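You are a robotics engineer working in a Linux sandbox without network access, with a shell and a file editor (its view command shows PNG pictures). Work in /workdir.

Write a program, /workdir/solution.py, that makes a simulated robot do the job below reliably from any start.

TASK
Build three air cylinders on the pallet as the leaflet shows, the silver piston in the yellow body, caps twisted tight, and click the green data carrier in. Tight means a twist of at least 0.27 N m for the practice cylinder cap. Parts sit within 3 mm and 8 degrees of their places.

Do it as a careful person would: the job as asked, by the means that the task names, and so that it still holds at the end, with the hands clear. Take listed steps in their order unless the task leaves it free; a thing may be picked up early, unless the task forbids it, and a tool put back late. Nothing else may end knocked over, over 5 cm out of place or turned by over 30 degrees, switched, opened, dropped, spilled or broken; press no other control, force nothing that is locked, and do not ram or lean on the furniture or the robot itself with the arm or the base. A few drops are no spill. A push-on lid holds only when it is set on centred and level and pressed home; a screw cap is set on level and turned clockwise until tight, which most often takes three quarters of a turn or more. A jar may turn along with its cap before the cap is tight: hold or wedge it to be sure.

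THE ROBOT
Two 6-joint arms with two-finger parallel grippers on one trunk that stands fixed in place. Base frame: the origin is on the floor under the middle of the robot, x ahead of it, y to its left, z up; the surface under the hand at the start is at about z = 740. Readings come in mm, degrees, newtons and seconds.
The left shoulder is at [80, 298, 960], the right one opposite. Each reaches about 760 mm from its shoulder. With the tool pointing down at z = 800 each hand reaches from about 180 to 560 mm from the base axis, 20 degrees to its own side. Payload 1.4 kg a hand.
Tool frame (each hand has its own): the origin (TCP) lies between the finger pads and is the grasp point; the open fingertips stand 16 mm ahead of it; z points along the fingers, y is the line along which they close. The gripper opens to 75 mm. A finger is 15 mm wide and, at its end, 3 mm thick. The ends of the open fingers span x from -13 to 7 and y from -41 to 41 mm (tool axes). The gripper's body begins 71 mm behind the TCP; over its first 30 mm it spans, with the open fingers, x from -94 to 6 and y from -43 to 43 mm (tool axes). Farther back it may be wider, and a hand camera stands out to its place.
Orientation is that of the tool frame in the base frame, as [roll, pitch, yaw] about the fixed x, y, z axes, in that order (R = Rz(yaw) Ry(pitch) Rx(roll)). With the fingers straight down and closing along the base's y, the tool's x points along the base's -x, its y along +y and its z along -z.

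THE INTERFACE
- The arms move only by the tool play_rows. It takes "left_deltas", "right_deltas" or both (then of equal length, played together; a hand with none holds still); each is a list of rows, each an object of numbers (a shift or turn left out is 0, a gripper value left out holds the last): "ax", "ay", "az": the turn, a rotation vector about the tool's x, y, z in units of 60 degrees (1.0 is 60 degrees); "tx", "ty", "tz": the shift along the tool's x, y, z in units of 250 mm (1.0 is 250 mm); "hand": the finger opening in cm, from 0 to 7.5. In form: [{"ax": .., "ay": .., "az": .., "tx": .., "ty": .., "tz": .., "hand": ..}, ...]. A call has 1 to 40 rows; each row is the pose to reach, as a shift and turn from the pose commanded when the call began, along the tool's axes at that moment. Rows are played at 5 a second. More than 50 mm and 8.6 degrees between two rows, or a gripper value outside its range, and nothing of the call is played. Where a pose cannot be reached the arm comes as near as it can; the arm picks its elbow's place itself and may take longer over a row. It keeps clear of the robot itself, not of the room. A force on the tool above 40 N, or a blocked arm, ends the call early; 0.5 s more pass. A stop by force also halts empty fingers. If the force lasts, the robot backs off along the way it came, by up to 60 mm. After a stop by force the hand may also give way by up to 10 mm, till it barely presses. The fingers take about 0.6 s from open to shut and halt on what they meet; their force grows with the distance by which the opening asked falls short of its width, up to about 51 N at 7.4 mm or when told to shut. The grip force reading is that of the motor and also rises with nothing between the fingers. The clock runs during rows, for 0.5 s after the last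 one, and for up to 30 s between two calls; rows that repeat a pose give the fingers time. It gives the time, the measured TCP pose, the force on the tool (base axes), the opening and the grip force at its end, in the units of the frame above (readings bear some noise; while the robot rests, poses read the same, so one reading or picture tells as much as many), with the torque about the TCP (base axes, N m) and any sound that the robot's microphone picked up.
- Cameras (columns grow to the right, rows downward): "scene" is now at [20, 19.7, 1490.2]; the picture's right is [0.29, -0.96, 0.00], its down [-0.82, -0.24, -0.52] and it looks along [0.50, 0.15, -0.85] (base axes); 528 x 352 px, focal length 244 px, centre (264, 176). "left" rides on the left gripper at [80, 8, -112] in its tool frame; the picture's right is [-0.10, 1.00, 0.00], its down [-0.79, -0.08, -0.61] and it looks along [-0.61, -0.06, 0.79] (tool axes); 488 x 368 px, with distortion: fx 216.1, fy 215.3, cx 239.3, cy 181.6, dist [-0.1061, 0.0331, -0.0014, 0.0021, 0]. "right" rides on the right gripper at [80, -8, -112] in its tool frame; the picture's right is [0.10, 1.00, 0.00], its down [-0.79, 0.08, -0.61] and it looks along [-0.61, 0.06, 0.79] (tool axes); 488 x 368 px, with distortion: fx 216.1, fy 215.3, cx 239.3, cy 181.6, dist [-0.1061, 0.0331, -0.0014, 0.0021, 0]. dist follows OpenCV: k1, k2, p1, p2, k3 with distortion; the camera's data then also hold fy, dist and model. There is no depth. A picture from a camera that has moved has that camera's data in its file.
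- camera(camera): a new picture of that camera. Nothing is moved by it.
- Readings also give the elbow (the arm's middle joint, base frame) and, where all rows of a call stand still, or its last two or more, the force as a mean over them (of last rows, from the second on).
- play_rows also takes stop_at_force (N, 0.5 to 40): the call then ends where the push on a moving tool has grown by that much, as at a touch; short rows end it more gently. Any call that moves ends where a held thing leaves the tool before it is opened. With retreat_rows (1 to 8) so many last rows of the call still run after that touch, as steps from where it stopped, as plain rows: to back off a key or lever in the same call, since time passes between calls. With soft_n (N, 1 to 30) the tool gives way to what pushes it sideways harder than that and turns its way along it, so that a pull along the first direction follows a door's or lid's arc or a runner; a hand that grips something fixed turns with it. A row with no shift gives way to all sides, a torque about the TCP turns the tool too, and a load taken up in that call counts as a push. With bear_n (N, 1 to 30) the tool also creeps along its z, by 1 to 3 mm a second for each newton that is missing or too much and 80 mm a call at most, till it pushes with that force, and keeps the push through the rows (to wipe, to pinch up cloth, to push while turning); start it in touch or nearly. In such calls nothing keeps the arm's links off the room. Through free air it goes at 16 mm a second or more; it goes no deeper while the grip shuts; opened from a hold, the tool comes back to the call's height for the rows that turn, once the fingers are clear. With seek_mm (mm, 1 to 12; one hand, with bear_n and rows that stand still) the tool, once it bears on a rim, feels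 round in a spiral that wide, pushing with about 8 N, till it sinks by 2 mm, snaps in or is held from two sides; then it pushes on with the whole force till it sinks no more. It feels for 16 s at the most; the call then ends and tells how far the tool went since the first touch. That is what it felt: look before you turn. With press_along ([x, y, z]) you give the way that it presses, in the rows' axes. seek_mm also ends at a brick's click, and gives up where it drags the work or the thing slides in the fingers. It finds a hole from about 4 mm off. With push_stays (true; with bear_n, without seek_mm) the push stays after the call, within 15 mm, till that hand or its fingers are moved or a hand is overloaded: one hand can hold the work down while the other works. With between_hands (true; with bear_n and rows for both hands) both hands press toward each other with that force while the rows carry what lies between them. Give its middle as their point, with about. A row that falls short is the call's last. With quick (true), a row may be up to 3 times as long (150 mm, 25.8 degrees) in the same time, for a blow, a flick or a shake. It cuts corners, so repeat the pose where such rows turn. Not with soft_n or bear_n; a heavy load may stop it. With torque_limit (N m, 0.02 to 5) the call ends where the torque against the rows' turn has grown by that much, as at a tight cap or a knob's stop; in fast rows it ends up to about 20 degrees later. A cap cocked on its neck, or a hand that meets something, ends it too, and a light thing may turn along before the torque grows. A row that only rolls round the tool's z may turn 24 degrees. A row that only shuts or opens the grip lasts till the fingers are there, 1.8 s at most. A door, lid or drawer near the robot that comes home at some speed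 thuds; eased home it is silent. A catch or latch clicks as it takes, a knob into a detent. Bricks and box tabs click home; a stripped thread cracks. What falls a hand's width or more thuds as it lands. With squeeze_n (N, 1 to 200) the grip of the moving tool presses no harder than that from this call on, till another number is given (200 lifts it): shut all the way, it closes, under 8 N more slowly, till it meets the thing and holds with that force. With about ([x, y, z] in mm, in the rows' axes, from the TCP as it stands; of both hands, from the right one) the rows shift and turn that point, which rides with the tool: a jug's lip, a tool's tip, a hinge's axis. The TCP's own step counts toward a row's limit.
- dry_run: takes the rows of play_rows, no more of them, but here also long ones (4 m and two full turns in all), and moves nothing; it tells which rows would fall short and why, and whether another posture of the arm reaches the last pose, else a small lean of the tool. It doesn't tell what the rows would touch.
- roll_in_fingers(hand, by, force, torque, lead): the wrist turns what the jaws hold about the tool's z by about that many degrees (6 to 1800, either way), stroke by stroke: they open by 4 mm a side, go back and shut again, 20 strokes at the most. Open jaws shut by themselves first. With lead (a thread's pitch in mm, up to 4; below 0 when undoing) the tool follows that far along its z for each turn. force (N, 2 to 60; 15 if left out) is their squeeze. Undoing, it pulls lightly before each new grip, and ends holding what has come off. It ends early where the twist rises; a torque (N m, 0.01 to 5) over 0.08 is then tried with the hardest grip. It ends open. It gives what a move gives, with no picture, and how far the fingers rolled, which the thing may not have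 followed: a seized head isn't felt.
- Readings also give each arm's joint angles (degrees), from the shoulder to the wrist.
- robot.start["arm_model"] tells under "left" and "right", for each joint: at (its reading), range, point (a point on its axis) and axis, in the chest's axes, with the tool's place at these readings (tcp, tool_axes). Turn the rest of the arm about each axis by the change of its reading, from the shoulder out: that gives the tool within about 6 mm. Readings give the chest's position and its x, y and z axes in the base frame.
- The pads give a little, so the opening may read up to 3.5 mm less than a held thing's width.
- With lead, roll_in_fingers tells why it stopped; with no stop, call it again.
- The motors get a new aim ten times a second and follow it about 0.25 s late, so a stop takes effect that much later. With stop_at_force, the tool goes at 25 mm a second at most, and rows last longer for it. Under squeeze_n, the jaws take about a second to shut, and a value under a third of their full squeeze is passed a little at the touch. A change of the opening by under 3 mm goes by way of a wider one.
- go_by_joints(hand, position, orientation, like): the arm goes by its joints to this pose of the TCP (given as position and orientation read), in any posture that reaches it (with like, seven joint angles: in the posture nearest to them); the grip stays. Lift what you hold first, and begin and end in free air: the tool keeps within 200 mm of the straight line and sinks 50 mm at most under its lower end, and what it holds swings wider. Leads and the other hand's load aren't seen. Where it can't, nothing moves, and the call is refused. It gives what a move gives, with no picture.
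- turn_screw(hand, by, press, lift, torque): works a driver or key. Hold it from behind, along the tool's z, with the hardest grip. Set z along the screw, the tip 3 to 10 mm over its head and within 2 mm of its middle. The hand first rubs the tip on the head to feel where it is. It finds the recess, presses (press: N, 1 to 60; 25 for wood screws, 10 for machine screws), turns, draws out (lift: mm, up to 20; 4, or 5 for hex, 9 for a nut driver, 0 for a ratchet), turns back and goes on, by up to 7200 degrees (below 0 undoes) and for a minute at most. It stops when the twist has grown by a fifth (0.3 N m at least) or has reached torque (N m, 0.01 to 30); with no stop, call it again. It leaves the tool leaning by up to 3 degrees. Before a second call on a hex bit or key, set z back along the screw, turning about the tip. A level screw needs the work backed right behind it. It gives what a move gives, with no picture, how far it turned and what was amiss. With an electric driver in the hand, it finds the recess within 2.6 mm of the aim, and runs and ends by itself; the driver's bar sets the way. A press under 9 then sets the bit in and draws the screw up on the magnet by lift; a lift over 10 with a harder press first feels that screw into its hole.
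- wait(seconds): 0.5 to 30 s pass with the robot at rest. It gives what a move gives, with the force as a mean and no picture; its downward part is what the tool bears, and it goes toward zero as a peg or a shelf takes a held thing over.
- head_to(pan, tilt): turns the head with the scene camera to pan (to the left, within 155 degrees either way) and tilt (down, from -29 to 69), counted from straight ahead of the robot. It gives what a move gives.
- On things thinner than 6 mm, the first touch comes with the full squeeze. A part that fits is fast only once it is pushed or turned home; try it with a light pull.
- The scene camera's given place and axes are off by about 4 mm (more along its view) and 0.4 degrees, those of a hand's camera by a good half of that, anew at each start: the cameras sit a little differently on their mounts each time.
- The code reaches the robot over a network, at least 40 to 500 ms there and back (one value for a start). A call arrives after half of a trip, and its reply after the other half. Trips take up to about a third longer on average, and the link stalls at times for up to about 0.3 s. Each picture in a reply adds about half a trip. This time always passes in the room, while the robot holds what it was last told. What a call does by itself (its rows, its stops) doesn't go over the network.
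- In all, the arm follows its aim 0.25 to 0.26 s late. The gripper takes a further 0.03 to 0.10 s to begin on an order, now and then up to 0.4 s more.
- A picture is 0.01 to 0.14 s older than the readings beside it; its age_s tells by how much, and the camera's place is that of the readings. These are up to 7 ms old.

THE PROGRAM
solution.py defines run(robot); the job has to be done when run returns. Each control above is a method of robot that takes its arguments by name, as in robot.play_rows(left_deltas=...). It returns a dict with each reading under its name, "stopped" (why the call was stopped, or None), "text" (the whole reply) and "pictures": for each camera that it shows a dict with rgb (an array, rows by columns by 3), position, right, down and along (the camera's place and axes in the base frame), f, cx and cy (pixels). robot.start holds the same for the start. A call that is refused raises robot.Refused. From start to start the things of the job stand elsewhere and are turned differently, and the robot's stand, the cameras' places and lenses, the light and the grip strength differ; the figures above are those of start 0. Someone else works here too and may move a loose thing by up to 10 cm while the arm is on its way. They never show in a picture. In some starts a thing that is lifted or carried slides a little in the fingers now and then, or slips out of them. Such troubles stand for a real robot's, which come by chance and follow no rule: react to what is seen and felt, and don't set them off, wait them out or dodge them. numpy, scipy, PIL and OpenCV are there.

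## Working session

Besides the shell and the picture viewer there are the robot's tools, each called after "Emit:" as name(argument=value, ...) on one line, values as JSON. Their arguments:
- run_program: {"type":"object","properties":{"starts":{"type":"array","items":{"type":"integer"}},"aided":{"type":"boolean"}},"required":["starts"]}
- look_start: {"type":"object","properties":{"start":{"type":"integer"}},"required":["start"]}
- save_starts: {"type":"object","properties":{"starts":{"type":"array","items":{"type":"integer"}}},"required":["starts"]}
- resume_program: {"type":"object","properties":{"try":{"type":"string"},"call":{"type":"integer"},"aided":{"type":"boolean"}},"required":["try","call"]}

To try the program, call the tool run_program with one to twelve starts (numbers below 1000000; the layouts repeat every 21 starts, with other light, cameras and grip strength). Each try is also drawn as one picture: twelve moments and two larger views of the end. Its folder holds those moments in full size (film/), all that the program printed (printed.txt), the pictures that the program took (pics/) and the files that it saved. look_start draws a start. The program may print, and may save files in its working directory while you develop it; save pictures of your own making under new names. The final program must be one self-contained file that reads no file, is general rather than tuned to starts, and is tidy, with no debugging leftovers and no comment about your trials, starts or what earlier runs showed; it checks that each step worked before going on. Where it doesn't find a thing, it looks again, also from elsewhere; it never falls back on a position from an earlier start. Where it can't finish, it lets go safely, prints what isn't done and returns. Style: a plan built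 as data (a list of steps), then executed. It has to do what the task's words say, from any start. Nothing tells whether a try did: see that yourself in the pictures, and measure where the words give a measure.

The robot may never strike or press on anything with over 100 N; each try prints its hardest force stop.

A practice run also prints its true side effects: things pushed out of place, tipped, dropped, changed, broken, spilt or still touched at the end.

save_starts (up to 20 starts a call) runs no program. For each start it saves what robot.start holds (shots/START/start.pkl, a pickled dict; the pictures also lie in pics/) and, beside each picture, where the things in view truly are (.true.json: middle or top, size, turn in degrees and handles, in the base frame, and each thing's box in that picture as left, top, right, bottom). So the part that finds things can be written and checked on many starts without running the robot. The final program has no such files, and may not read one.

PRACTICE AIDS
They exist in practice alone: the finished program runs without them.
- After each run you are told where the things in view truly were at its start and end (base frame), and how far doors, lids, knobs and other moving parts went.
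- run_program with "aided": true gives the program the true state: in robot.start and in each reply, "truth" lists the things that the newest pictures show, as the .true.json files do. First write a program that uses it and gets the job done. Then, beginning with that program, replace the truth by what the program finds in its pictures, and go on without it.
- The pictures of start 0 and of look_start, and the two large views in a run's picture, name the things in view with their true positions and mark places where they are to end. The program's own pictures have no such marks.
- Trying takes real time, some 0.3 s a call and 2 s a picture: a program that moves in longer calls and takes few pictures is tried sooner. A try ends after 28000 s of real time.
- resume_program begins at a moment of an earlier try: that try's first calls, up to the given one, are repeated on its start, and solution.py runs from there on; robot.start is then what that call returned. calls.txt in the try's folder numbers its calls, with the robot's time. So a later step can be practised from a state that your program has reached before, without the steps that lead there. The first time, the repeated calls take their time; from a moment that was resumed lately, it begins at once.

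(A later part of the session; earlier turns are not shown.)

```bash
cd /workdir && for r in 019 020 021 022 023; do for d in runs/${r}_*; do echo "== $d"; cut -c1-170 $d/printed.txt | head -32; done; done | head -130; cut -c1-200 dev/e15.py | head -40
```

```text
== runs/019_start3
---- 490 12 0 0 [ 305.   -124.35  740.  ]
26 F 1.0 23.2 lead [ 8.   4.2 -0.2] err -59 -73 = 94 rot 12.0 tip [-8. 10.  2.] []
29 F 0.8 25.9 lead [ 8.9  4.6 -0.2] err -66 -80 = 104 rot 13.3 tip [-9. 11.  1.] []
32 F 5.2 28.9 lead [ 9.7  4.9 -0. ] err -74 -86 = 113 rot 14.6 tip [-10.  11.  -1.] []
35 F -1.3 7.0 lead [0. 0. 0.] err 0 0 = 0 rot 0.0 tip [-8.  9.  4.] ['stopped in row 4 (left hand): the arm was blocked (hand on something outside); the commanded pose is
---- 490 12 0.25 0 [ 305.   -124.35  740.  ]
26 F -3.9 25.5 lead [ 7.1  2.9 -9.2] err -8 -69 = 69 rot 0.8 tip [-5.  6.  3.] ['stops so far: 1']
29 F -4.4 27.3 lead [  8.    3.1 -10.2] err -10 -76 = 77 rot 0.9 tip [-5.  7.  3.] ['stops so far: 1']
32 F -5.8 28.8 lead [  8.9   3.3 -11.2] err -11 -84 = 85 rot 1.0 tip [-5.  7.  3.] ['stops so far: 1']
35 F -5.1 31.2 lead [  9.5   3.7 -12.2] err -13 -91 = 92 rot 1.0 tip [-6.  7.  1.] ['stops so far: 1']
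38 F -2.8 34.5 lead [  9.9   3.9 -13.3] err -13 -94 = 95 rot 0.5 tip [-7.  9. -3.] ['stops so far: 1']
41 F -1.4 6.2 lead [0. 0. 0.] err 0 0 = 0 rot 0.0 tip [-5.  6.  4.] ['stopped in row 4 (left hand): the arm was blocked (hand on something outside); the commanded pose is
---- 380 0 0 0 [250.   -29.09 740.  ]
26 F -1.9 23.2 lead [ 6.2  2.7 -8.4] err -9 -53 = 53 rot 0.6 tip [-6. 10.  0.] ['stops so far: 2']
29 F -0.7 26.0 lead [ 6.9  2.9 -9.3] err -10 -58 = 59 rot 0.6 tip [-7. 10. -0.] ['stops so far: 2']
32 F -0.5 29.4 lead [  7.6   3.2 -10.2] err -12 -64 = 65 rot 0.6 tip [-7. 10. -1.] ['stops so far: 2']
35 F -1.2 31.8 lead [  8.1   3.6 -11.4] err -12 -69 = 70 rot 0.3 tip [-7. 11. -1.] ['stops so far: 2']
38 F 1.1 32.8 lead [  8.4   3.6 -12.3] err -11 -71 = 72 rot 0.3 tip [-9. 14. -5.] ['stops so far: 2']
41 F 1.5 36.1 lead [  9.1   3.9 -13.3] err -13 -77 = 78 rot 0.3 tip [-9. 14. -5.] ['stops so far: 2']
---- 560 25 0.2 0 [ 419.96 -128.98  740.  ]
26 F -0.2 23.2 lead [8.8 4.  2.6] err -73 -94 = 119 rot 15.4 tip [-3.  4. 14.] ['stops so far: 2']
29 F -5.6 25.5 lead [9.7 4.6 3. ] err -83 -103 = 133 rot 17.3 tip [-3.  4. 13.] ['stops so far: 2']
32 F -2.0 7.2 lead [0. 0. 0.] err 0 0 = 0 rot 0.0 tip [-2.  5. 16.] ['stopped in row 4 (left hand): the arm was blocked (hand on something outside); the commanded pose is
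---- 490 12 0 1 [ 305.   -124.35  740.  ]
bear F -11.6 30.3 lead [ 0.4  3.7 -3.1] err -10 -18 = 20 rot 0.9 tip [-5.  7. -1.] ['stops so far: 3']
bear F -11.0 30.8 lead [ 0.2  3.8 -3.2] err -10 -17 = 20 rot 0.8 tip [-5.  7. -2.] ['stops so far: 3']
bear F -11.2 30.4 lead [ 0.1  4.1 -3.5] err -10 -17 = 20 rot 0.7 tip [-5.  7. -2.] ['stops so far: 3']
---- 560 25 0 1 [ 419.96 -128.98  740.  ]
bear F -2.0 4.2 lead [ 1.   4.  -3.7] err -10 -26 = 28 rot 2.1 tip [ 3.  2. 19.] ['stopped in row 25 (left hand): the arm was blocked (hand on something outside); the com
calls 71 cpu 2
== runs/020_start0
tilt 0.0 [504.3 210.  762. ]
MOVED white body
look at  pallet q0.81 n128 s1 [-0.5 -0.2  0.2] white  q0.85 n162 s5 [-0.2 -1.  -0.1]
trim [0.89 0.36] 7 roll -0.9
grip 46.8 28.5 [-0.89  0.   29.76]
look held  pallet q0.84 n162 s1 [ 0.  -0.   0.7] white  q0.83 n125 s2 [-0.2 -0.6  0.3]
white body est-true [-1.3  1.   0. ] tilt 1 est 0.7 z [780.0, 811.0] yaw 121.0 [-0.67  0.05 30.34]
look over  pallet q0.76 n177 s3 [-1.   0.3 -0.4] shell  q0.85 n81 s0 [-0.   0.1 -0.3] white  q0.80 n127 s1 [-0.1 -0.1  0. ]
trim [0.55 4.4 ] 3 trim [0.5  4.16] 1 down foot [ 1.5 -0.   5.5] F [-4.   1.4  3.3] w 46.8 None []
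look after  pallet q0.77 n184 s0 [-0.3  0.3 -0. ] shell  q0.85 n86 s0 [ 0.1  0.2 -0.4] white  q0.92 n142 s2 [-0.3 -1.  -0.9]
white body est-true [1.  0.1 0.1] tilt 0 est 0.0 z [762.0, 792.0] yaw 96.0
look at  cap q0.90 n68 s0 [0.3 0.1 0.1]
trim [0.64 1.34] 10 roll -0.2
grip 46.8 29.2 [ 1.41 -0.05 23.  ]
look held  shell  q0.82 n83 s2 [0.3 1.3 0.7] cap q0.85 n54 s1 [-0.1 -0.8 -0.2]
cap est-true [0.  0.  0.3] tilt 0 est 0.2 z [795.0, 808.0] yaw -90.0 [ 1.38 -0.02 23.2 ]
look over  pallet q0.93 n203 s1 [-0.2  0.4 -0. ] shell  q0.85 n72 s1 [-0.  -0.1 -0.4] cap q0.85 n54 s0 [ 0.  0. -0.] white  q0.85 n63 s1 [ 0.1 -0.2 -0.5]
trim [0.52 5.4 ] 2 trim [0.4  5.87] 2 down foot [ 1.  -0.5  7.1] F [-2.7 -0.1  2.4] w 46.8 None []
look after  pallet q0.87 n204 s1 [ 0.3 -0.1  0.4] shell  q0.86 n85 s1 [ 0.1  0.4 -0.2] cap q0.91 n68 s0 [-0.1  0.5  0.4]
cap est-true [0.7 0.1 0.6] tilt 0 est 0.0 z [785.0, 797.0] yaw -103.0
look at  pallet q0.83 n169 s3 [-0.   0.7  0.8] shell  q0.89 n129 s0 [-0.1 -0.1  0.1] cap q0.90 n68 s0 [-0.1  0.1  0.1]
trim [0.7  0.56] 1 roll 0.7
grip 46.4 50.8 [-0.06  0.03 25.7 ]
press 20 4 [ 5.   0.  15.9] None
15 ++-++- F -10 0 19 Mz 0.14 lead [ 0.3  6.6  1.6 -8.4  1.7 -1.2] body 95 rel 148 at [505.0, 208.0] tilt 0 pal [[490.0, 135.0]] []
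30 +-+-+- F 5 0 18 Mz 0.1 lead [  0.4   3.9   2.7 -10.    0.7  -1.2] body 95 rel 133 at [505.0, 209.0] tilt 0 pal [[490.0, 135.0]] []
45 +-+-+- F 6 0 17 Mz 0.15 lead [ 0.4  4.   2.1 -9.  -0.2 -1.4] body 94 rel 119 at [505.0, 209.0] tilt 0 pal [[490.0, 135.0]] []
60 +-+-0- F 5 1 18 Mz 0.13 lead [ 0.4  4.   2.3 -8.6 -2.1 -1.7] body 93 rel 105 at [505.0, 209.0] tilt 0 pal [[490.0, 135.0]] []
-30 -+-+++ F -6 -1 1 Mz -0.08 lead [-0.4  1.  -0.1  0.5  1.1  1.1]  []
-60 --+-++ F 12 1 -0 Mz -0.1 lead [-0.3 -2.   0.5 -0.7  1.2  1.4]  []
-45 ++-+-- F -13 0 -0 Mz 0.09 lead [ 0.3  1.5 -1.1  0.9 -0.6 -1.2]  []
-30 +-+--- F 13 -0 -0 Mz 0.14 lead [ 0.4 -2.1  0.3 -0.6 -0.7 -0.9]  []
== runs/021_start0
tilt 0.0 [504.3 210.  762. ]
look at  pallet q0.83 n77 s0 [-0.2  0.2 -0.2] cap q0.90 n68 s1 [ 0.4 -0.1 -0. ]
trim [0.32 0.56] 11 roll -0.1
grip 46.8 29.5 [ 1.05  0.25 22.59]
look held  pallet q0.77 n93 s1 [-0.2  1.5  0.5] shell  q0.84 n81 s2 [0.4 0.5 0.5] cap q0.79 n53 s1 [-0.3 -0.7  0. ]
cap est-true [0.3 0.1 0.1] tilt 0 est 0.6 z [798.0, 810.0] yaw -90.0 [ 0.49 -0.04 22.51]
look over  pallet q0.85 n108 s3 [-0.6  0.9 -0.2] cap q0.83 n53 s0 [ 0. -0. -0.] white  q0.87 n63 s0 [ 0.1 -0.1 -0.2]
trim [0.51 5.73] 10 trim [0.35 5.5 ] 1 down foot [-2.4 -0.4  2.3] F [-6.6 -1.2  2.1] w 46.8 None []
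look after  pallet q0.86 n129 s2 [-0.7  0.6  0.4] shell  q0.91 n89 s1 [ 0.2  0.2 -0.2] cap q0.91 n68 s20 [-1.9 -3.8 -2.3]
cap est-true [ 1.5  1.7 -1. ] tilt 0 est 0.0 z [763.0, 775.0] yaw -85.0
look at  shell  q0.75 n107 s1 [0.3 0.5 0.5] cap q0.92 n68 s1 [-0.1 -0.3 -0.4]
trim [0.72 0.41] 3 roll 1.1
grip 46.4 50.8 [-1.44 -1.08 25.91]
press 20 0 [ 2.3  0.8 11.9] None
15 ++-++- F -3 0 21 Mz 0.13 lead [ 0.2  5.1  1.9 -3.2  1.3 -1.4] body 118 rel 143 at [383.0, 375.0] tilt 0 []
30 +-+-+- F 5 -1 17 Mz 0.12 lead [ 0.3  2.9  3.1 -4.8  0.4 -1.6] body 117 rel 130 at [383.0, 375.0] tilt 0 []
45 +-+-+- F 6 -2 16 Mz 0.16 lead [ 0.3  3.   2.8 -4.1 -0.5 -1.3] body 116 rel 115 at [382.0, 375.0] tilt 0 []
60 +-+-+- F 5 -2 16 Mz 0.16 lead [ 0.2  2.8  3.  -3.8 -1.5 -1.2] body 115 rel 101 at [382.0, 376.0] tilt 0 []
look at  pallet q0.85 n91 s1 [-0.2  0.4  0.1] cap q0.87 n68 s45 [-1.1 -6.2 -3.7]
trim [0.57 0.02] 1 roll -0.0
grip 46.4 51.5 [-0.25 -0.59 25.63]
press 32 0 [ 3.6  0.8 22.7] None
5 +-+-+- F 5 -1 26 Mz 0.17 lead [ 0.2  5.4  4.  -6.8 -0.7 -1.4] body 114 rel 98 at [381.0, 376.0] tilt 0 []
10 +-+-+- F 2 -1 27 Mz 0.21 lead [ 0.3  5.8  3.9 -6.9 -1.1 -1.4] body 113 rel 94 at [381.0, 377.0] tilt 0 []
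15 +-+-+- F 1 -2 27 Mz 0.24 lead [ 0.3  5.7  4.2 -7.1 -1.6 -1.8] body 112 rel 90 at [380.0, 377.0] tilt 0 []
20 +-+-+- F 4 -0 28 Mz 0.19 lead [ 0.3  5.6  4.2 -7.  -2.1 -2. ] body 110 rel 88 at [380.0, 377.0] tilt 0 []
25 +-+-+- F 3 -3 27 Mz 0.27 lead [ 0.3  5.7  4.  -6.6 -2.7 -2.1] body 108 rel 85 at [380.0, 378.0] tilt 0 []
30 +-+-+- F 3 -1 28 Mz 0.29 lead [ 0.3  5.8  3.9 -6.5 -3.1 -2.2] body 105 rel 83 at [379.0, 378.0] tilt 0 []
35 +-+-+- F 2 -1 28 Mz 0.28 lead [ 0.4  5.7  4.1 -6.4 -3.6 -2.1] body 101 rel 82 at [379.0, 379.0] tilt 1 []
40 +-+-+- F 3 0 27 Mz 0.22 lead [ 0.3  5.8  3.9 -6.  -4.2 -2. ] body 96 rel 82 at [378.0, 380.0] tilt 0 []
45 +-+-+- F 2 0 28 Mz 0.25 lead [ 0.3  5.7  4.1 -5.9 -4.8 -2.4] body 92 rel 81 at [377.0, 380.0] tilt 1 []
50 +-+-+- F 3 -0 27 Mz 0.23 lead [ 0.4  5.8  4.  -5.5 -5.3 -2. ] body 87 rel 81 at [376.0, 382.0] tilt 1 []
== runs/022_start0
tilt 0.0 [504.3 210.  762. ]
look at  pallet q0.84 n77 s1 [-0.1  0.5  0.5] cap q0.90 n68 s1 [0.3 0.1 0.1]
trim [ 0.18 -0.54] 3 roll 0.1
grip 46.8 29.3 [ 1.64  0.09 21.68]
look held  pallet q0.74 n94 s5 [0.1 2.7 0.8] shell  q0.83 n82 s3 [0.5 0.6 0.3] cap q0.86 n51 s1 [-0.2  0.2 -0. ]
cap est-true [-0.1  0.3 -0.2] tilt 0 est 0.2 z [800.0, 812.0] yaw -90.0 [ 0.37 -0.04 20.4 ]
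look over  pallet q0.84 n105 s2 [-0.2 -0.7  0.3] cap q0.85 n52 s0 [ 0. -0. -0.] white  q0.85 n52 s2 [ 0.5 -0.3 -0.5]
trim [0.32 3.4 ] 4 trim [0.27 3.02] 0 down foot [-1.2 -0.2  3.2] F [-3.7 -0.1  1.1] w 46.8 None []
look after  pallet q0.86 n131 s3 [-0.   1.1  1. ] shell  q0.82 n86 s1 [ 0.3  0.3 -0.2] cap q0.79 n68 s56 [2.5 6.7 3.7]
cap est-true [-8.4 -3.3 -0. ] tilt 0 est 0.0 z [763.0, 775.0] yaw -76.0
look at  shell  q0.71 n108 s1 [ 0.5 -0.2  0.6] cap q0.78 n67 s60 [-2.6  7.1  3.8]
trim [0.31 0.23] 0 roll 0.8
grip 0.0 37.0 [-0.38 -0.34 25.51]
press 20 0 [-0.9  0.6  3.8] None
Traceback (most recent call last):
  File "solution.py", line 953, in run
    try: _run(L)
         ~~~~^^^
  File "solution.py", line 910, in run
    w.pick(a,cap,8.5,t,62,squeeze=200,yawoff=30*DEG,lift=False,near=True); twist([35,31],20,0)
                                                                           ~~~~~^^^^^^^^^^^^^^
  File "solution.py", line 907, in twist
    o='body %d rel %d at %s tilt %d'%(T['body']['yaw'],(T[' cap']['yaw']-T['body']['yaw'])%360,T['body']['centre'][:2],T['body']['tilt'])
                                      ~^^^^^^^^
KeyError: 'body'

calls 53 cpu 5
== runs/023_start0
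tilt 0.0 [504.3 210.  762. ]
look at  pallet q0.83 n77 s1 [-0.2  0.5  0.2] cap q0.91 n68 s0 [ 0.1 -0.1  0.2]
trim [ 0.57 -0.49] 3 roll 0.1
grip 47.0 29.5 [-1.6  -0.23 22.33]
def run(robot):
    w=W(robot); a=w.arms['left']; pal=w.get('pallet')
    def seat(x,y,z): p,A=pal.pose(); return p+A@[x,y,z]
    x=max((-75,75),key=lambda x:norm(seat(x,14,0)[:2]-(60,300)))
    wb=w.get('white body'); base=lambda:seat(x,14.3,22)
    t=max(w.tilt_for(a,base()+UP*50,30*DEG,35),w.tilt_for(a,wb.pose()[0]+UP*50)); print('tilt',t/DEG,base())
    w.travel(a,wb.pose()[0]+UP*80,tool_axes(0,t)); w.look(a,[wb]); w.look(a,[wb]); w.B.loosen(wb,[5,5,0,0,0,0]); w.look(a,[wb])
    w.pick(a,wb,14,t,68); w.put(a,wb,base,6,7,62)
    base=lambda:wb.pose()[0]
    cap=max([x for x in w.things if x.name=='cap'],key=lambda x:x.pose()[0][1])
    t2=max(t,w.tilt_for(a,cap.pose()[0]+UP*50)); w.pick(a,cap,5,t2,62,squeeze=30)
    w.put(a,cap,lambda:base()+UP*23,7,4,62,[wb]); th=cap; del cap.t
    def rel(c):
        w.truth=robot.camera(camera='left')['truth']; T={t['name'][-4:]:t for t in w.truth if norm(np.array(t['centre'])[:2]-c[:2])<19}
        return 'body %d rel %d at %s tilt %d pal %s'%(T['body']['yaw'],(T[' cap']['yaw']-T['body']['yaw'])%360,T['body']['centre'],T['body']['tilt'],[t['centre'][:2] for t in w.truth if 'pallet' in t[
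    def twist(by,press,side,pace=6,end=0,**opt):
        f=a.true_pose(a.q)[1]; pt=th.local_pose()[0]+th.local_pose()[1][:,2]*10
        o,g=a.true_pose(a.q); c=o+g@pt; out=unit((c-a.points[0])*[1,1,0]); load=np.r_[out*side-UP*press,0,0,0]
        wind=1/(1+w.B[a.name,'joints'].reshape(4,6)[3])
        lj=lambda q:carried(a.jacobian(q)[2],a.chain(q)[1]@pt).T@load/STIFFNESS*wind
        q=a.q; path=[q+a.pulling(0)+lj(q)*k for k in(.3,.6,.85)]; n=int(by/pace)
        for j in range(1,n+1):
            g=rot(-UP*by*j/n*DEG)@f; q0=q; q,ok=a.joints_for(c-g@pt,g,q)
            way=np.sign(q-q0)*(abs(q-q0)>.01*DEG); lead=a.pulling(way)+lj(q)
            F=np.linalg.solve(a.jacobian(q)[2].T,lead/wind*STIFFNESS)[:3]
            if j in(1,n//2,n): print('  ',j,ok,''.join('-0+'[int(v)+1] for v in way),'pred',F.round(0),'lead',(lead/DEG).round(1))
            path.append(q+lead)
        path+=[path[-1]]+[q+a.pulling(0)+lj(q)*end]*2
        r=a.play(path,**opt)
        print(by,press,'F %.0f %.0f %.0f'%(a.force@out,a.force@np.cross(UP,out),a.force[2]),'Mz',r['left_moment'][2],'lead',((a.aim-a.q)/DEG).round(1),'turned %.0f'%(turn_of(a.true_pose()[1]@f.T)[2]/D
        print(rel(c))
        if r['stopped']: a.jump(a.q)
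    print(rel(base()))
    for yo,by,press,side,opt in ((30,60,14,0,{}),(30,30,33,3,{'torque_limit':.27}),(30,42,36,3,{}),(30,30,36,3,{'torque_limit':.27})):
        w.pick(a,cap,8.5,t,62,squeeze=200,yawoff=yo*DEG,lift=False,near=True)
        twist(by,press,side,**opt)
        a.follow([a.q]*2); a.grip(60); th.hand_to(None); th.put(base()+UP*23,np.eye(3),[1,1,.3,0,0,0]); o,f=a.true_pose(a.q); a.go(o+UP*18,f,step=10)
```

```bash
cd /workdir && cmp solution.py final_037.py && echo same && python -m py_compile solution.py && wc -l solution.py && grep -n "open(\|pickle\|truth\|imwrite\|\.save" solution.py | head; grep -n "print(" solution.py; ls
```

```text
same
2264 solution.py
123:        """Takes in that slopes @ (truth - mean) was measured as miss, with covariance noise."""
1666:                print("While getting clear,", trouble)
2033:                print(action, *details, "-", trouble)
2044:                print("While clearing away,", trouble)
2264:        print("Not done:", *step)
__pycache__
data
dev
final_037.py
pics
runs
shots
solution.py
src
src_032
src_034
src_036
src_037
start0
tmp
tools
```

```bash
cd /workdir && ls runs | tail -15; d=$(ls -d runs/*037* | head -1); echo $d; ls $d | head -20; find $d -maxdepth 2 -name calls.txt | head -2
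```

```text
036_start109
036_start110
036_start99
037_start111
037_start112
037_start113
037_start114
037_start115
037_start116
037_start117
037_start118
037_start119
037_start120
037_start121
037_start122
runs/037_start111
calls.txt
film
film.png
pics
printed.txt
solution.py
runs/037_start111/calls.txt
```

```bash
cd /workdir && grep -n "torque\|TIGHT\|twist" solution.py | head -60
```

```text
66:def carried(twists, arm):
68:    return np.vstack([twists[:3] + np.cross(twists[3:].T, arm).T, twists[3:]])
71:def turned(axes, twists):
72:    return np.vstack([axes @ twists[:3], axes @ twists[3:]])
244:        twist = build @ self.belief[self.name, "build"]
245:        pose = place + twist[:3] + wobble[6:], rot(twist[3:]) @ axes
340:        with load, a force and a torque. Moves through free air teach the friction."""
603:    """A few promising twists of a thing, picked from many that its spread allows."""
614:        twists = draws @ ways @ root.T
615:        spots = view.pixels(np.float32(arms @ rot(twists[:, 3:]).transpose(0, 2, 1) + place + twists[:, None, :3]))
635:    """How the pixels of points (arms from place, in the camera's axes) move with a twist about place."""
643:    """A thing fitted to a picture: the twist from where it was believed, and how good the fit is."""
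644:    twist: np.ndarray
656:def refine(view, edges, place, axes, spread, twist, reaches=(4, 3, 2, 2)):
657:    """Fits the edges to the picture, starting from a twist and held by the spread."""
660:        now = place + twist[:3], rot(twist[3:]) @ axes
665:        target = ((found - view.pixels(arms + now[0])) * normals).sum(1) + slopes @ twist
667:            miss = target - slopes @ twist
670:            twist = np.linalg.solve(information + prior, pull)
671:    agreement = weights * np.exp(-0.5 * ((target - slopes @ twist) / 0.8) ** 2)
672:    return Match(twist, information, pull, agreement[seen].sum() / (seen.sum() + 3), seen.sum(), twist @ prior @ twist)
932:    fits = [refine(view, edges, place, axes, spread, twist) for twist in scatter(view, edges, place, axes, spread, 4)]
934:    edges = visible_edges(view, thing, place + best.twist[:3], rot(best.twist[3:]) @ axes, others)
937:    best = refine(view, edges, place, axes, spread, best.twist, (2.5, 2))
946:    for _ in range(3 if norm(fit.twist[3:]) > DEG else 1):
1325:            middle = place + fit.twist[:3] + rot(fit.twist[3:]) @ axes[:, 2] * part.shape.top / 2
1995:TIGHT_READING = 0.58
2172:    def twist(self, arm, cylinder):
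2181:            torque = arm.moment @ axes[:, 2]
2184:            if torque > TIGHT_READING:
2186:            free = angle if torque < 0.35 else free
2197:                free, hard = self.twist(arm, cylinder) if arm.width > 44 else (0.0, False)
```

```bash
cd /workdir && sed -n 1990,2264p solution.py; head -c 1500 runs/037_start111/calls.txt; wc -l runs/037_start111/calls.txt; cat runs/037_start111/printed.txt
```

```text
# For what goes into a body: its seat's level, and the rim, height, depth, lean and shift of that seat.
# A spring is aimed short, since its foot passes the rod's top before the arm's arc has brought it to the rim.
INSIDE = {"black piston": (4, 23, 7, 9, 12 * DEG, 0.7), "silver piston": (4, 23, 7, 9, 12 * DEG, 0.7),
          "spring": (8, 19, 10, 8.5, 9 * DEG, -1.0), "cap": (23, 7, 6, 4, 4 * DEG, 0.2)}
ATTEMPTS = 6
TIGHT_READING = 0.58
FREE_TURN = 50 * DEG
# The helping hand comes from a little below the cylinder's foot, which keeps its fingers out of the other's way.
HELPER_TILT = 110 * DEG


@dataclass
class Tightening:
    """How far the tightening of a cap has got: which arm turns it, the tilt at which that arm carries the
    cylinder, the height at which its fingertips take the cap, and how far the cap has turned freely."""
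    arm: Arm = None
    tilt: float = 0.0
    height: float = 31.4
    free: float = 0.0
    done: bool = False


class Job:
    """The steps that a plan is made of. Each checks its own result and raises Trouble if that is wrong."""

    def __init__(self, robot):
        self.world = World(robot)
        self.hands = Hands(self.world)
        self.bodies, self.tightenings = {}, {station: Tightening() for station in STATIONS}

    def carry_out(self, action, *details):
        """Tries a step till it works. Before each new try the hands put down what they hold, which may have
        shifted in the fingers; now and then all is looked at afresh."""
        for attempt in range(ATTEMPTS):
            try:
                if attempt:
                    self.hands.empty(but=self.bodies.values())
                if attempt in (2, 4) and not any(arm.held for arm in self.world.arms):
                    self.world.start_afresh()
                    self.look_around()
                getattr(self, action)(*details)
                return True
            except (Trouble, ValueError) as trouble:
                print(action, *details, "-", trouble)
                self.hands.recover()
        return False

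    def clear_away(self):
        """Lets go of everything and takes the hands out of the way."""
        for arm in self.world.arms * 2:
            try:
                self.hands.empty()
                self.hands.park(arm)
            except (Trouble, ValueError) as trouble:
                print("While clearing away,", trouble)
                self.hands.recover()

    def pocket(self, station):
        return Seat(self.world.pallet, np.array([STATIONS[station], 14, 22]), 6, 6, 7, 4 * DEG, 0.2)

    def bring(self, name, seat):
        """Gets a part into a hand that reaches its seat, and leads it in."""
        hands = self.hands
        part = next((arm.held for arm in self.world.arms if arm.held), None)
        if part is None or not hands.way_to(part, seat):
            hands.empty()
            part = hands.fetch(name, seat)
        hands.lead_in(part, seat)
        return part

    def insert(self, name, seat):
        part = self.bring(name, seat)
        arm = part.holder
        self.hands.let_go(arm)
        self.hands.check_seated(arm, part, seat)
        return part

    def look_around(self):
        self.hands.survey()
        if not self.world.pallet.known:
            self.hands.find_pallet()

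    def set_body(self, station):
        seat = self.pocket(station)
        self.bodies[station] = self.insert(f"{station} body", seat)
        self.bodies[station].seat = seat.spot
        self.world.use_up(f"{station} body")

    def inside(self, name, station):
        level, *entry = INSIDE[name]
        return Seat(self.bodies[station], level * UP, *entry)

    def drop_in(self, name, station):
        seat = self.inside(name, station)
        part = self.bring(name, seat)
        arm = part.holder
        self.hands.open_on(arm, 8)
        self.hands.forget(part)
        self.hands.feel_over(arm, part, seat)
        self.world.use_up(name)

    def set_cap(self, station):
        self.hands.forget(self.insert("cap", self.inside("cap", station)))
        self.world.use_up("cap")
        self.bodies[station].name = f"{station} cylinder"

    def click_carrier(self):
        seat = Seat(self.world.pallet, np.array([0, -38, 22]), 6, 5, 2.5, 0.0, 0.0)
        carrier = self.bring("carrier", seat)
        arm = carrier.holder
        arm.grip(0, FIRM)
        if not any("snap" in arm.seek(force) for force in (15, 21)):
            raise Trouble("the carrier does not click")
        self.hands.let_go(arm)
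        self.hands.check_seated(arm, carrier, seat)
        carrier.seat = seat.spot
        self.world.use_up("carrier")

    # -- tightening takes both hands, since a body turns in its pocket before its cap is tight

    @staticmethod
    def meeting(arm):
        """Where an arm offers a cylinder to the other hand: its foot, its lean and the two hands' yaws."""
        helper, place = arm.partner, np.array([370, 60 * arm.side, 880.0])
        own, others = (unit((place - one.points[0]) * [1, 1, 0]) for one in (arm, helper))
        lean = turn_between(UP, unit(UP + 0.67 * others - 0.19 * own))
        return place, lean, helper.heading(place) - 90 * DEG * arm.side, helper.heading(place)

    def sight_between_hands(self, arm, cylinder):
        """Looks at the cylinder that the other hand holds."""
        self.world.belief.loosen(cylinder, [0.7] * 3 + [0.5 * DEG] * 3)
        self.hands.see(arm, cylinder)

    def hand_over(self, arm, cylinder):
        """The other hand takes hold of a cylinder's body from the side, and this one lets go."""
        hands, helper = self.hands, arm.partner
        place, lean, yaw, helper_yaw = self.meeting(arm)
        origin, axes = hands.over(cylinder, np.zeros(3), yaw)
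        hands.travel(arm, place + lean @ origin, lean @ axes)
        self.world.look(arm)

        def beside(back):
            foot, frame = cylinder.pose()
            tool = turn_between(lean[:, 2], frame[:, 2]) @ lean @ tool_axes(helper_yaw, HELPER_TILT)
            return foot + 10 * frame[:, 2] + (6 - back) * tool[:, 2] - tool @ TIP, tool

        helper.swing(helper.joints_for(*beside(70))[0], 75)
        for back in (35, 0):
            hands.see(helper, cylinder)
            helper.go(*beside(back), step=8)
        self.world.track(self.world.look(helper), cylinder)
        origin, tool = beside(0)
        helper.trim(TIP, origin + tool @ TIP, 0, 1.5, 2.5)
        hands.close_on(helper, cylinder, FIRM)
        self.release_above(arm, cylinder, 28)

    @staticmethod
    def release_above(arm, cylinder, rise):
        arm.follow([arm.q])
        arm.grip(62)
        arm.shift(cylinder.pose()[1][:, 2] * rise)

    def from_above(self, arm, cylinder, height, yaw, tilt):
        """Puts the open fingers round the cylinder that the other hand holds, with their tips at a height on it."""
        def tool():
            lean = self.meeting(arm)[1]
            return turn_between(lean[:, 2], cylinder.pose()[1][:, 2]) @ lean @ tool_axes(yaw, tilt)

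        def tip_at(level):
            foot, frame = cylinder.pose()
            return foot + frame @ tip_for(replace(cylinder.shape, hold=level), np.zeros(3), np.eye(3), frame.T @ tool())

        arm.go(tip_at(46) - tool() @ TIP, tool(), 62)
        self.sight_between_hands(arm, cylinder)
        arm.go(tip_at(height) - tool() @ TIP, tool(), step=5)
        for _ in range(3):
            self.sight_between_hands(arm, cylinder)
            before = arm.q
            arm.trim(TIP, tip_at(height), 0, 1.5, 0.7 if height > 25 else 2)
            if arm.q is before:
                break

    def twist(self, arm, cylinder):
        """Turns the gripped cap clockwise. Returns how far it went freely, and whether it then stopped hard."""
        (place, axes), (origin, tool), free, angle = cylinder.pose(), arm.true_pose(arm.q), 0.0, 0.0
        for goal in np.r_[15, 35, 55:125:8] * DEG:
            path = [arm.q]
            for angle in np.linspace(angle, goal, int((goal - angle) / (8.1 * DEG)) + 2)[1:]:
                turn = rot(-axes[:, 2] * angle)
                path.append(arm.joints_for(place + turn @ (origin - place), turn @ tool, path[-1])[0])
            arm.follow(path[1:], load=np.r_[-3 * axes[:, 2], 0, 0, 0])
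            torque = arm.moment @ axes[:, 2]
            if arm.width < 42:
                break
            if torque > TIGHT_READING:
                return free, True
            free = angle if torque < 0.35 else free
        return free, False

    def turn_cap(self, cylinder, state):
        """Turns the cap till it stops. Fingers that shut too far have slipped over its thin flange; a stop with no
        free turn before it means that they have the body too."""
        arm = state.arm
        for _ in range(5):
            self.from_above(arm, cylinder, state.height, self.meeting(arm)[2] + 55 * DEG, 0)
            try:
                arm.grip(39, FIRM)
                free, hard = self.twist(arm, cylinder) if arm.width > 44 else (0.0, False)
            finally:
                state.height -= 0.7 * (arm.width < 44)
            state.height += 0.8 * hard
            state.free += free
            state.done = hard and state.free >= FREE_TURN
            self.release_above(arm, cylinder, 15)
            if state.done:
                return
        raise Trouble("the cap does not come tight")

    def lift(self, cylinder, seat):
        """Takes a cylinder out of its pocket, or from wherever it has fallen."""
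        hands = self.hands
        self.world.left[cylinder.name] = 1
        if cylinder.seat is None:
            return hands.fetch(cylinder.name, seat, FIRM)
        way = hands.planner.toward(cylinder, seat)
        if way is None:
            raise Trouble("no hand can take the cylinder")
        hands.hover(cylinder, way)
        if not self.world.track(self.world.look(way.arm), cylinder):
            hands.find_pallet()
            raise Trouble("the cylinder is not where it was")
        hands.take(cylinder, way, FIRM)
        return cylinder

    def tighten(self, station):
        hands, seat, state = self.hands, self.pocket(station), self.tightenings[station]
        if self.bodies[station].holder is None:
            state.arm = None
            self.bodies[station] = self.lift(self.bodies[station], seat)
        cylinder = self.bodies[station]
        if state.arm is None:
            state.arm, state.tilt = cylinder.holder, upright_tilt(cylinder.local_pose()[1][:, 2])
        arm, helper = state.arm, state.arm.partner
        if not state.done:
            if cylinder.holder is arm:
                self.hand_over(arm, cylinder)
            self.turn_cap(cylinder, state)
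        if cylinder.holder is helper:
            self.from_above(arm, cylinder, cylinder.shape.hold, self.meeting(arm)[2], state.tilt)
            hands.close_on(arm, cylinder, FIRM)
            helper.grip(75)
            helper.shift(-helper.true_pose()[1][:, 2] * 65, step=15)
        self.bodies[station] = self.insert(cylinder.name, seat)
        self.bodies[station].seat = seat.spot
        self.world.use_up(cylinder.name)


PLAN = [
    ("look_around",),
    ("set_body", "red"), ("set_body", "yellow"), ("set_body", "white"),
    ("drop_in", "black piston", "red"), ("drop_in", "silver piston", "yellow"), ("drop_in", "black piston", "white"),
    ("drop_in", "spring", "red"), ("drop_in", "spring", "yellow"), ("drop_in", "spring", "white"),
    ("set_cap", "red"), ("set_cap", "yellow"), ("set_cap", "white"),
    ("tighten", "red"), ("tighten", "yellow"), ("tighten", "white"),
    ("click_carrier",),
]


def run(robot):
    job, steps = Job(robot), list(PLAN)
    while steps and job.carry_out(*steps[0]):
        steps.pop(0)
    job.clear_away()
    for step in steps:
        print("Not done:", *step)
1 2.2 s play_rows
2 3.0 s go_by_joints
3 5.0 s play_rows
4 5.9 s go_by_joints
5 7.0 s head_to
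6 7.2 s camera
7 14.3 s play_rows
8 15.1 s go_by_joints
9 16.1 s play_rows
10 17.3 s wait
11 17.4 s camera
12 19.7 s play_rows
13 20.6 s go_by_joints
14 21.6 s play_rows
15 22.7 s wait
16 22.9 s camera
17 25.3 s play_rows
18 26.2 s go_by_joints
19 27.2 s play_rows
20 28.3 s wait
21 28.4 s camera
22 30.9 s play_rows
23 31.8 s go_by_joints
24 32.8 s play_rows
25 33.9 s wait
26 34.1 s camera
27 36.5 s play_rows
28 37.3 s go_by_joints
29 38.4 s play_rows
30 39.5 s wait
31 39.6 s camera
32 42.8 s play_rows
33 43.7 s go_by_joints
34 44.7 s play_rows
35 45.8 s wait
36 46.0 s camera
37 49.4 s play_rows
38 50.2 s go_by_joints
39 51.3 s play_rows
40 52.4 s wait
41 52.5 s camera
42 55.5 s play_rows
43 56.4 s go_by_joints
44 57.4 s play_rows
45 58.5 s wait
46 58.6 s camera
47 63.0 s play_rows
48 63.9 s go_by_joints
49 66.5 s play_rows
50 67.3 s go_by_joints
51 68.4 s play_rows
52 69.5 s wait
53 69.6 s camera
54 72.2 s play_rows
55 73.0 s go_by_joints
56 74.1 s play_rows
57 75.2 s wait
58 75.3 s camera
59 77.8 s play_rows
60 78.7 s go_by_joints
61 79.9 s play_rows
62 81.0 s wait
63 81.2 s camera
64 83.9 s play_rows
65 84.8 s go_by_joints
66 85.9 s play_rows
67 87.0 s wait
68 87.1 s camera
69 90.1 s play_rows
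70 90.9 s go_by_joints
71 92.0 s play_rows
72 93.1 s wait
73 93.2 s camera
74 96.8 s play_rows
75 97.7 s go_by_joints
76 98.7 s play_rows
77 99.8 s wait
78 100.0 s camera
79 103.2 s play_rows1357 runs/037_start111/calls.txt
drop_in spring white - the seat is out of this hand's reach
```

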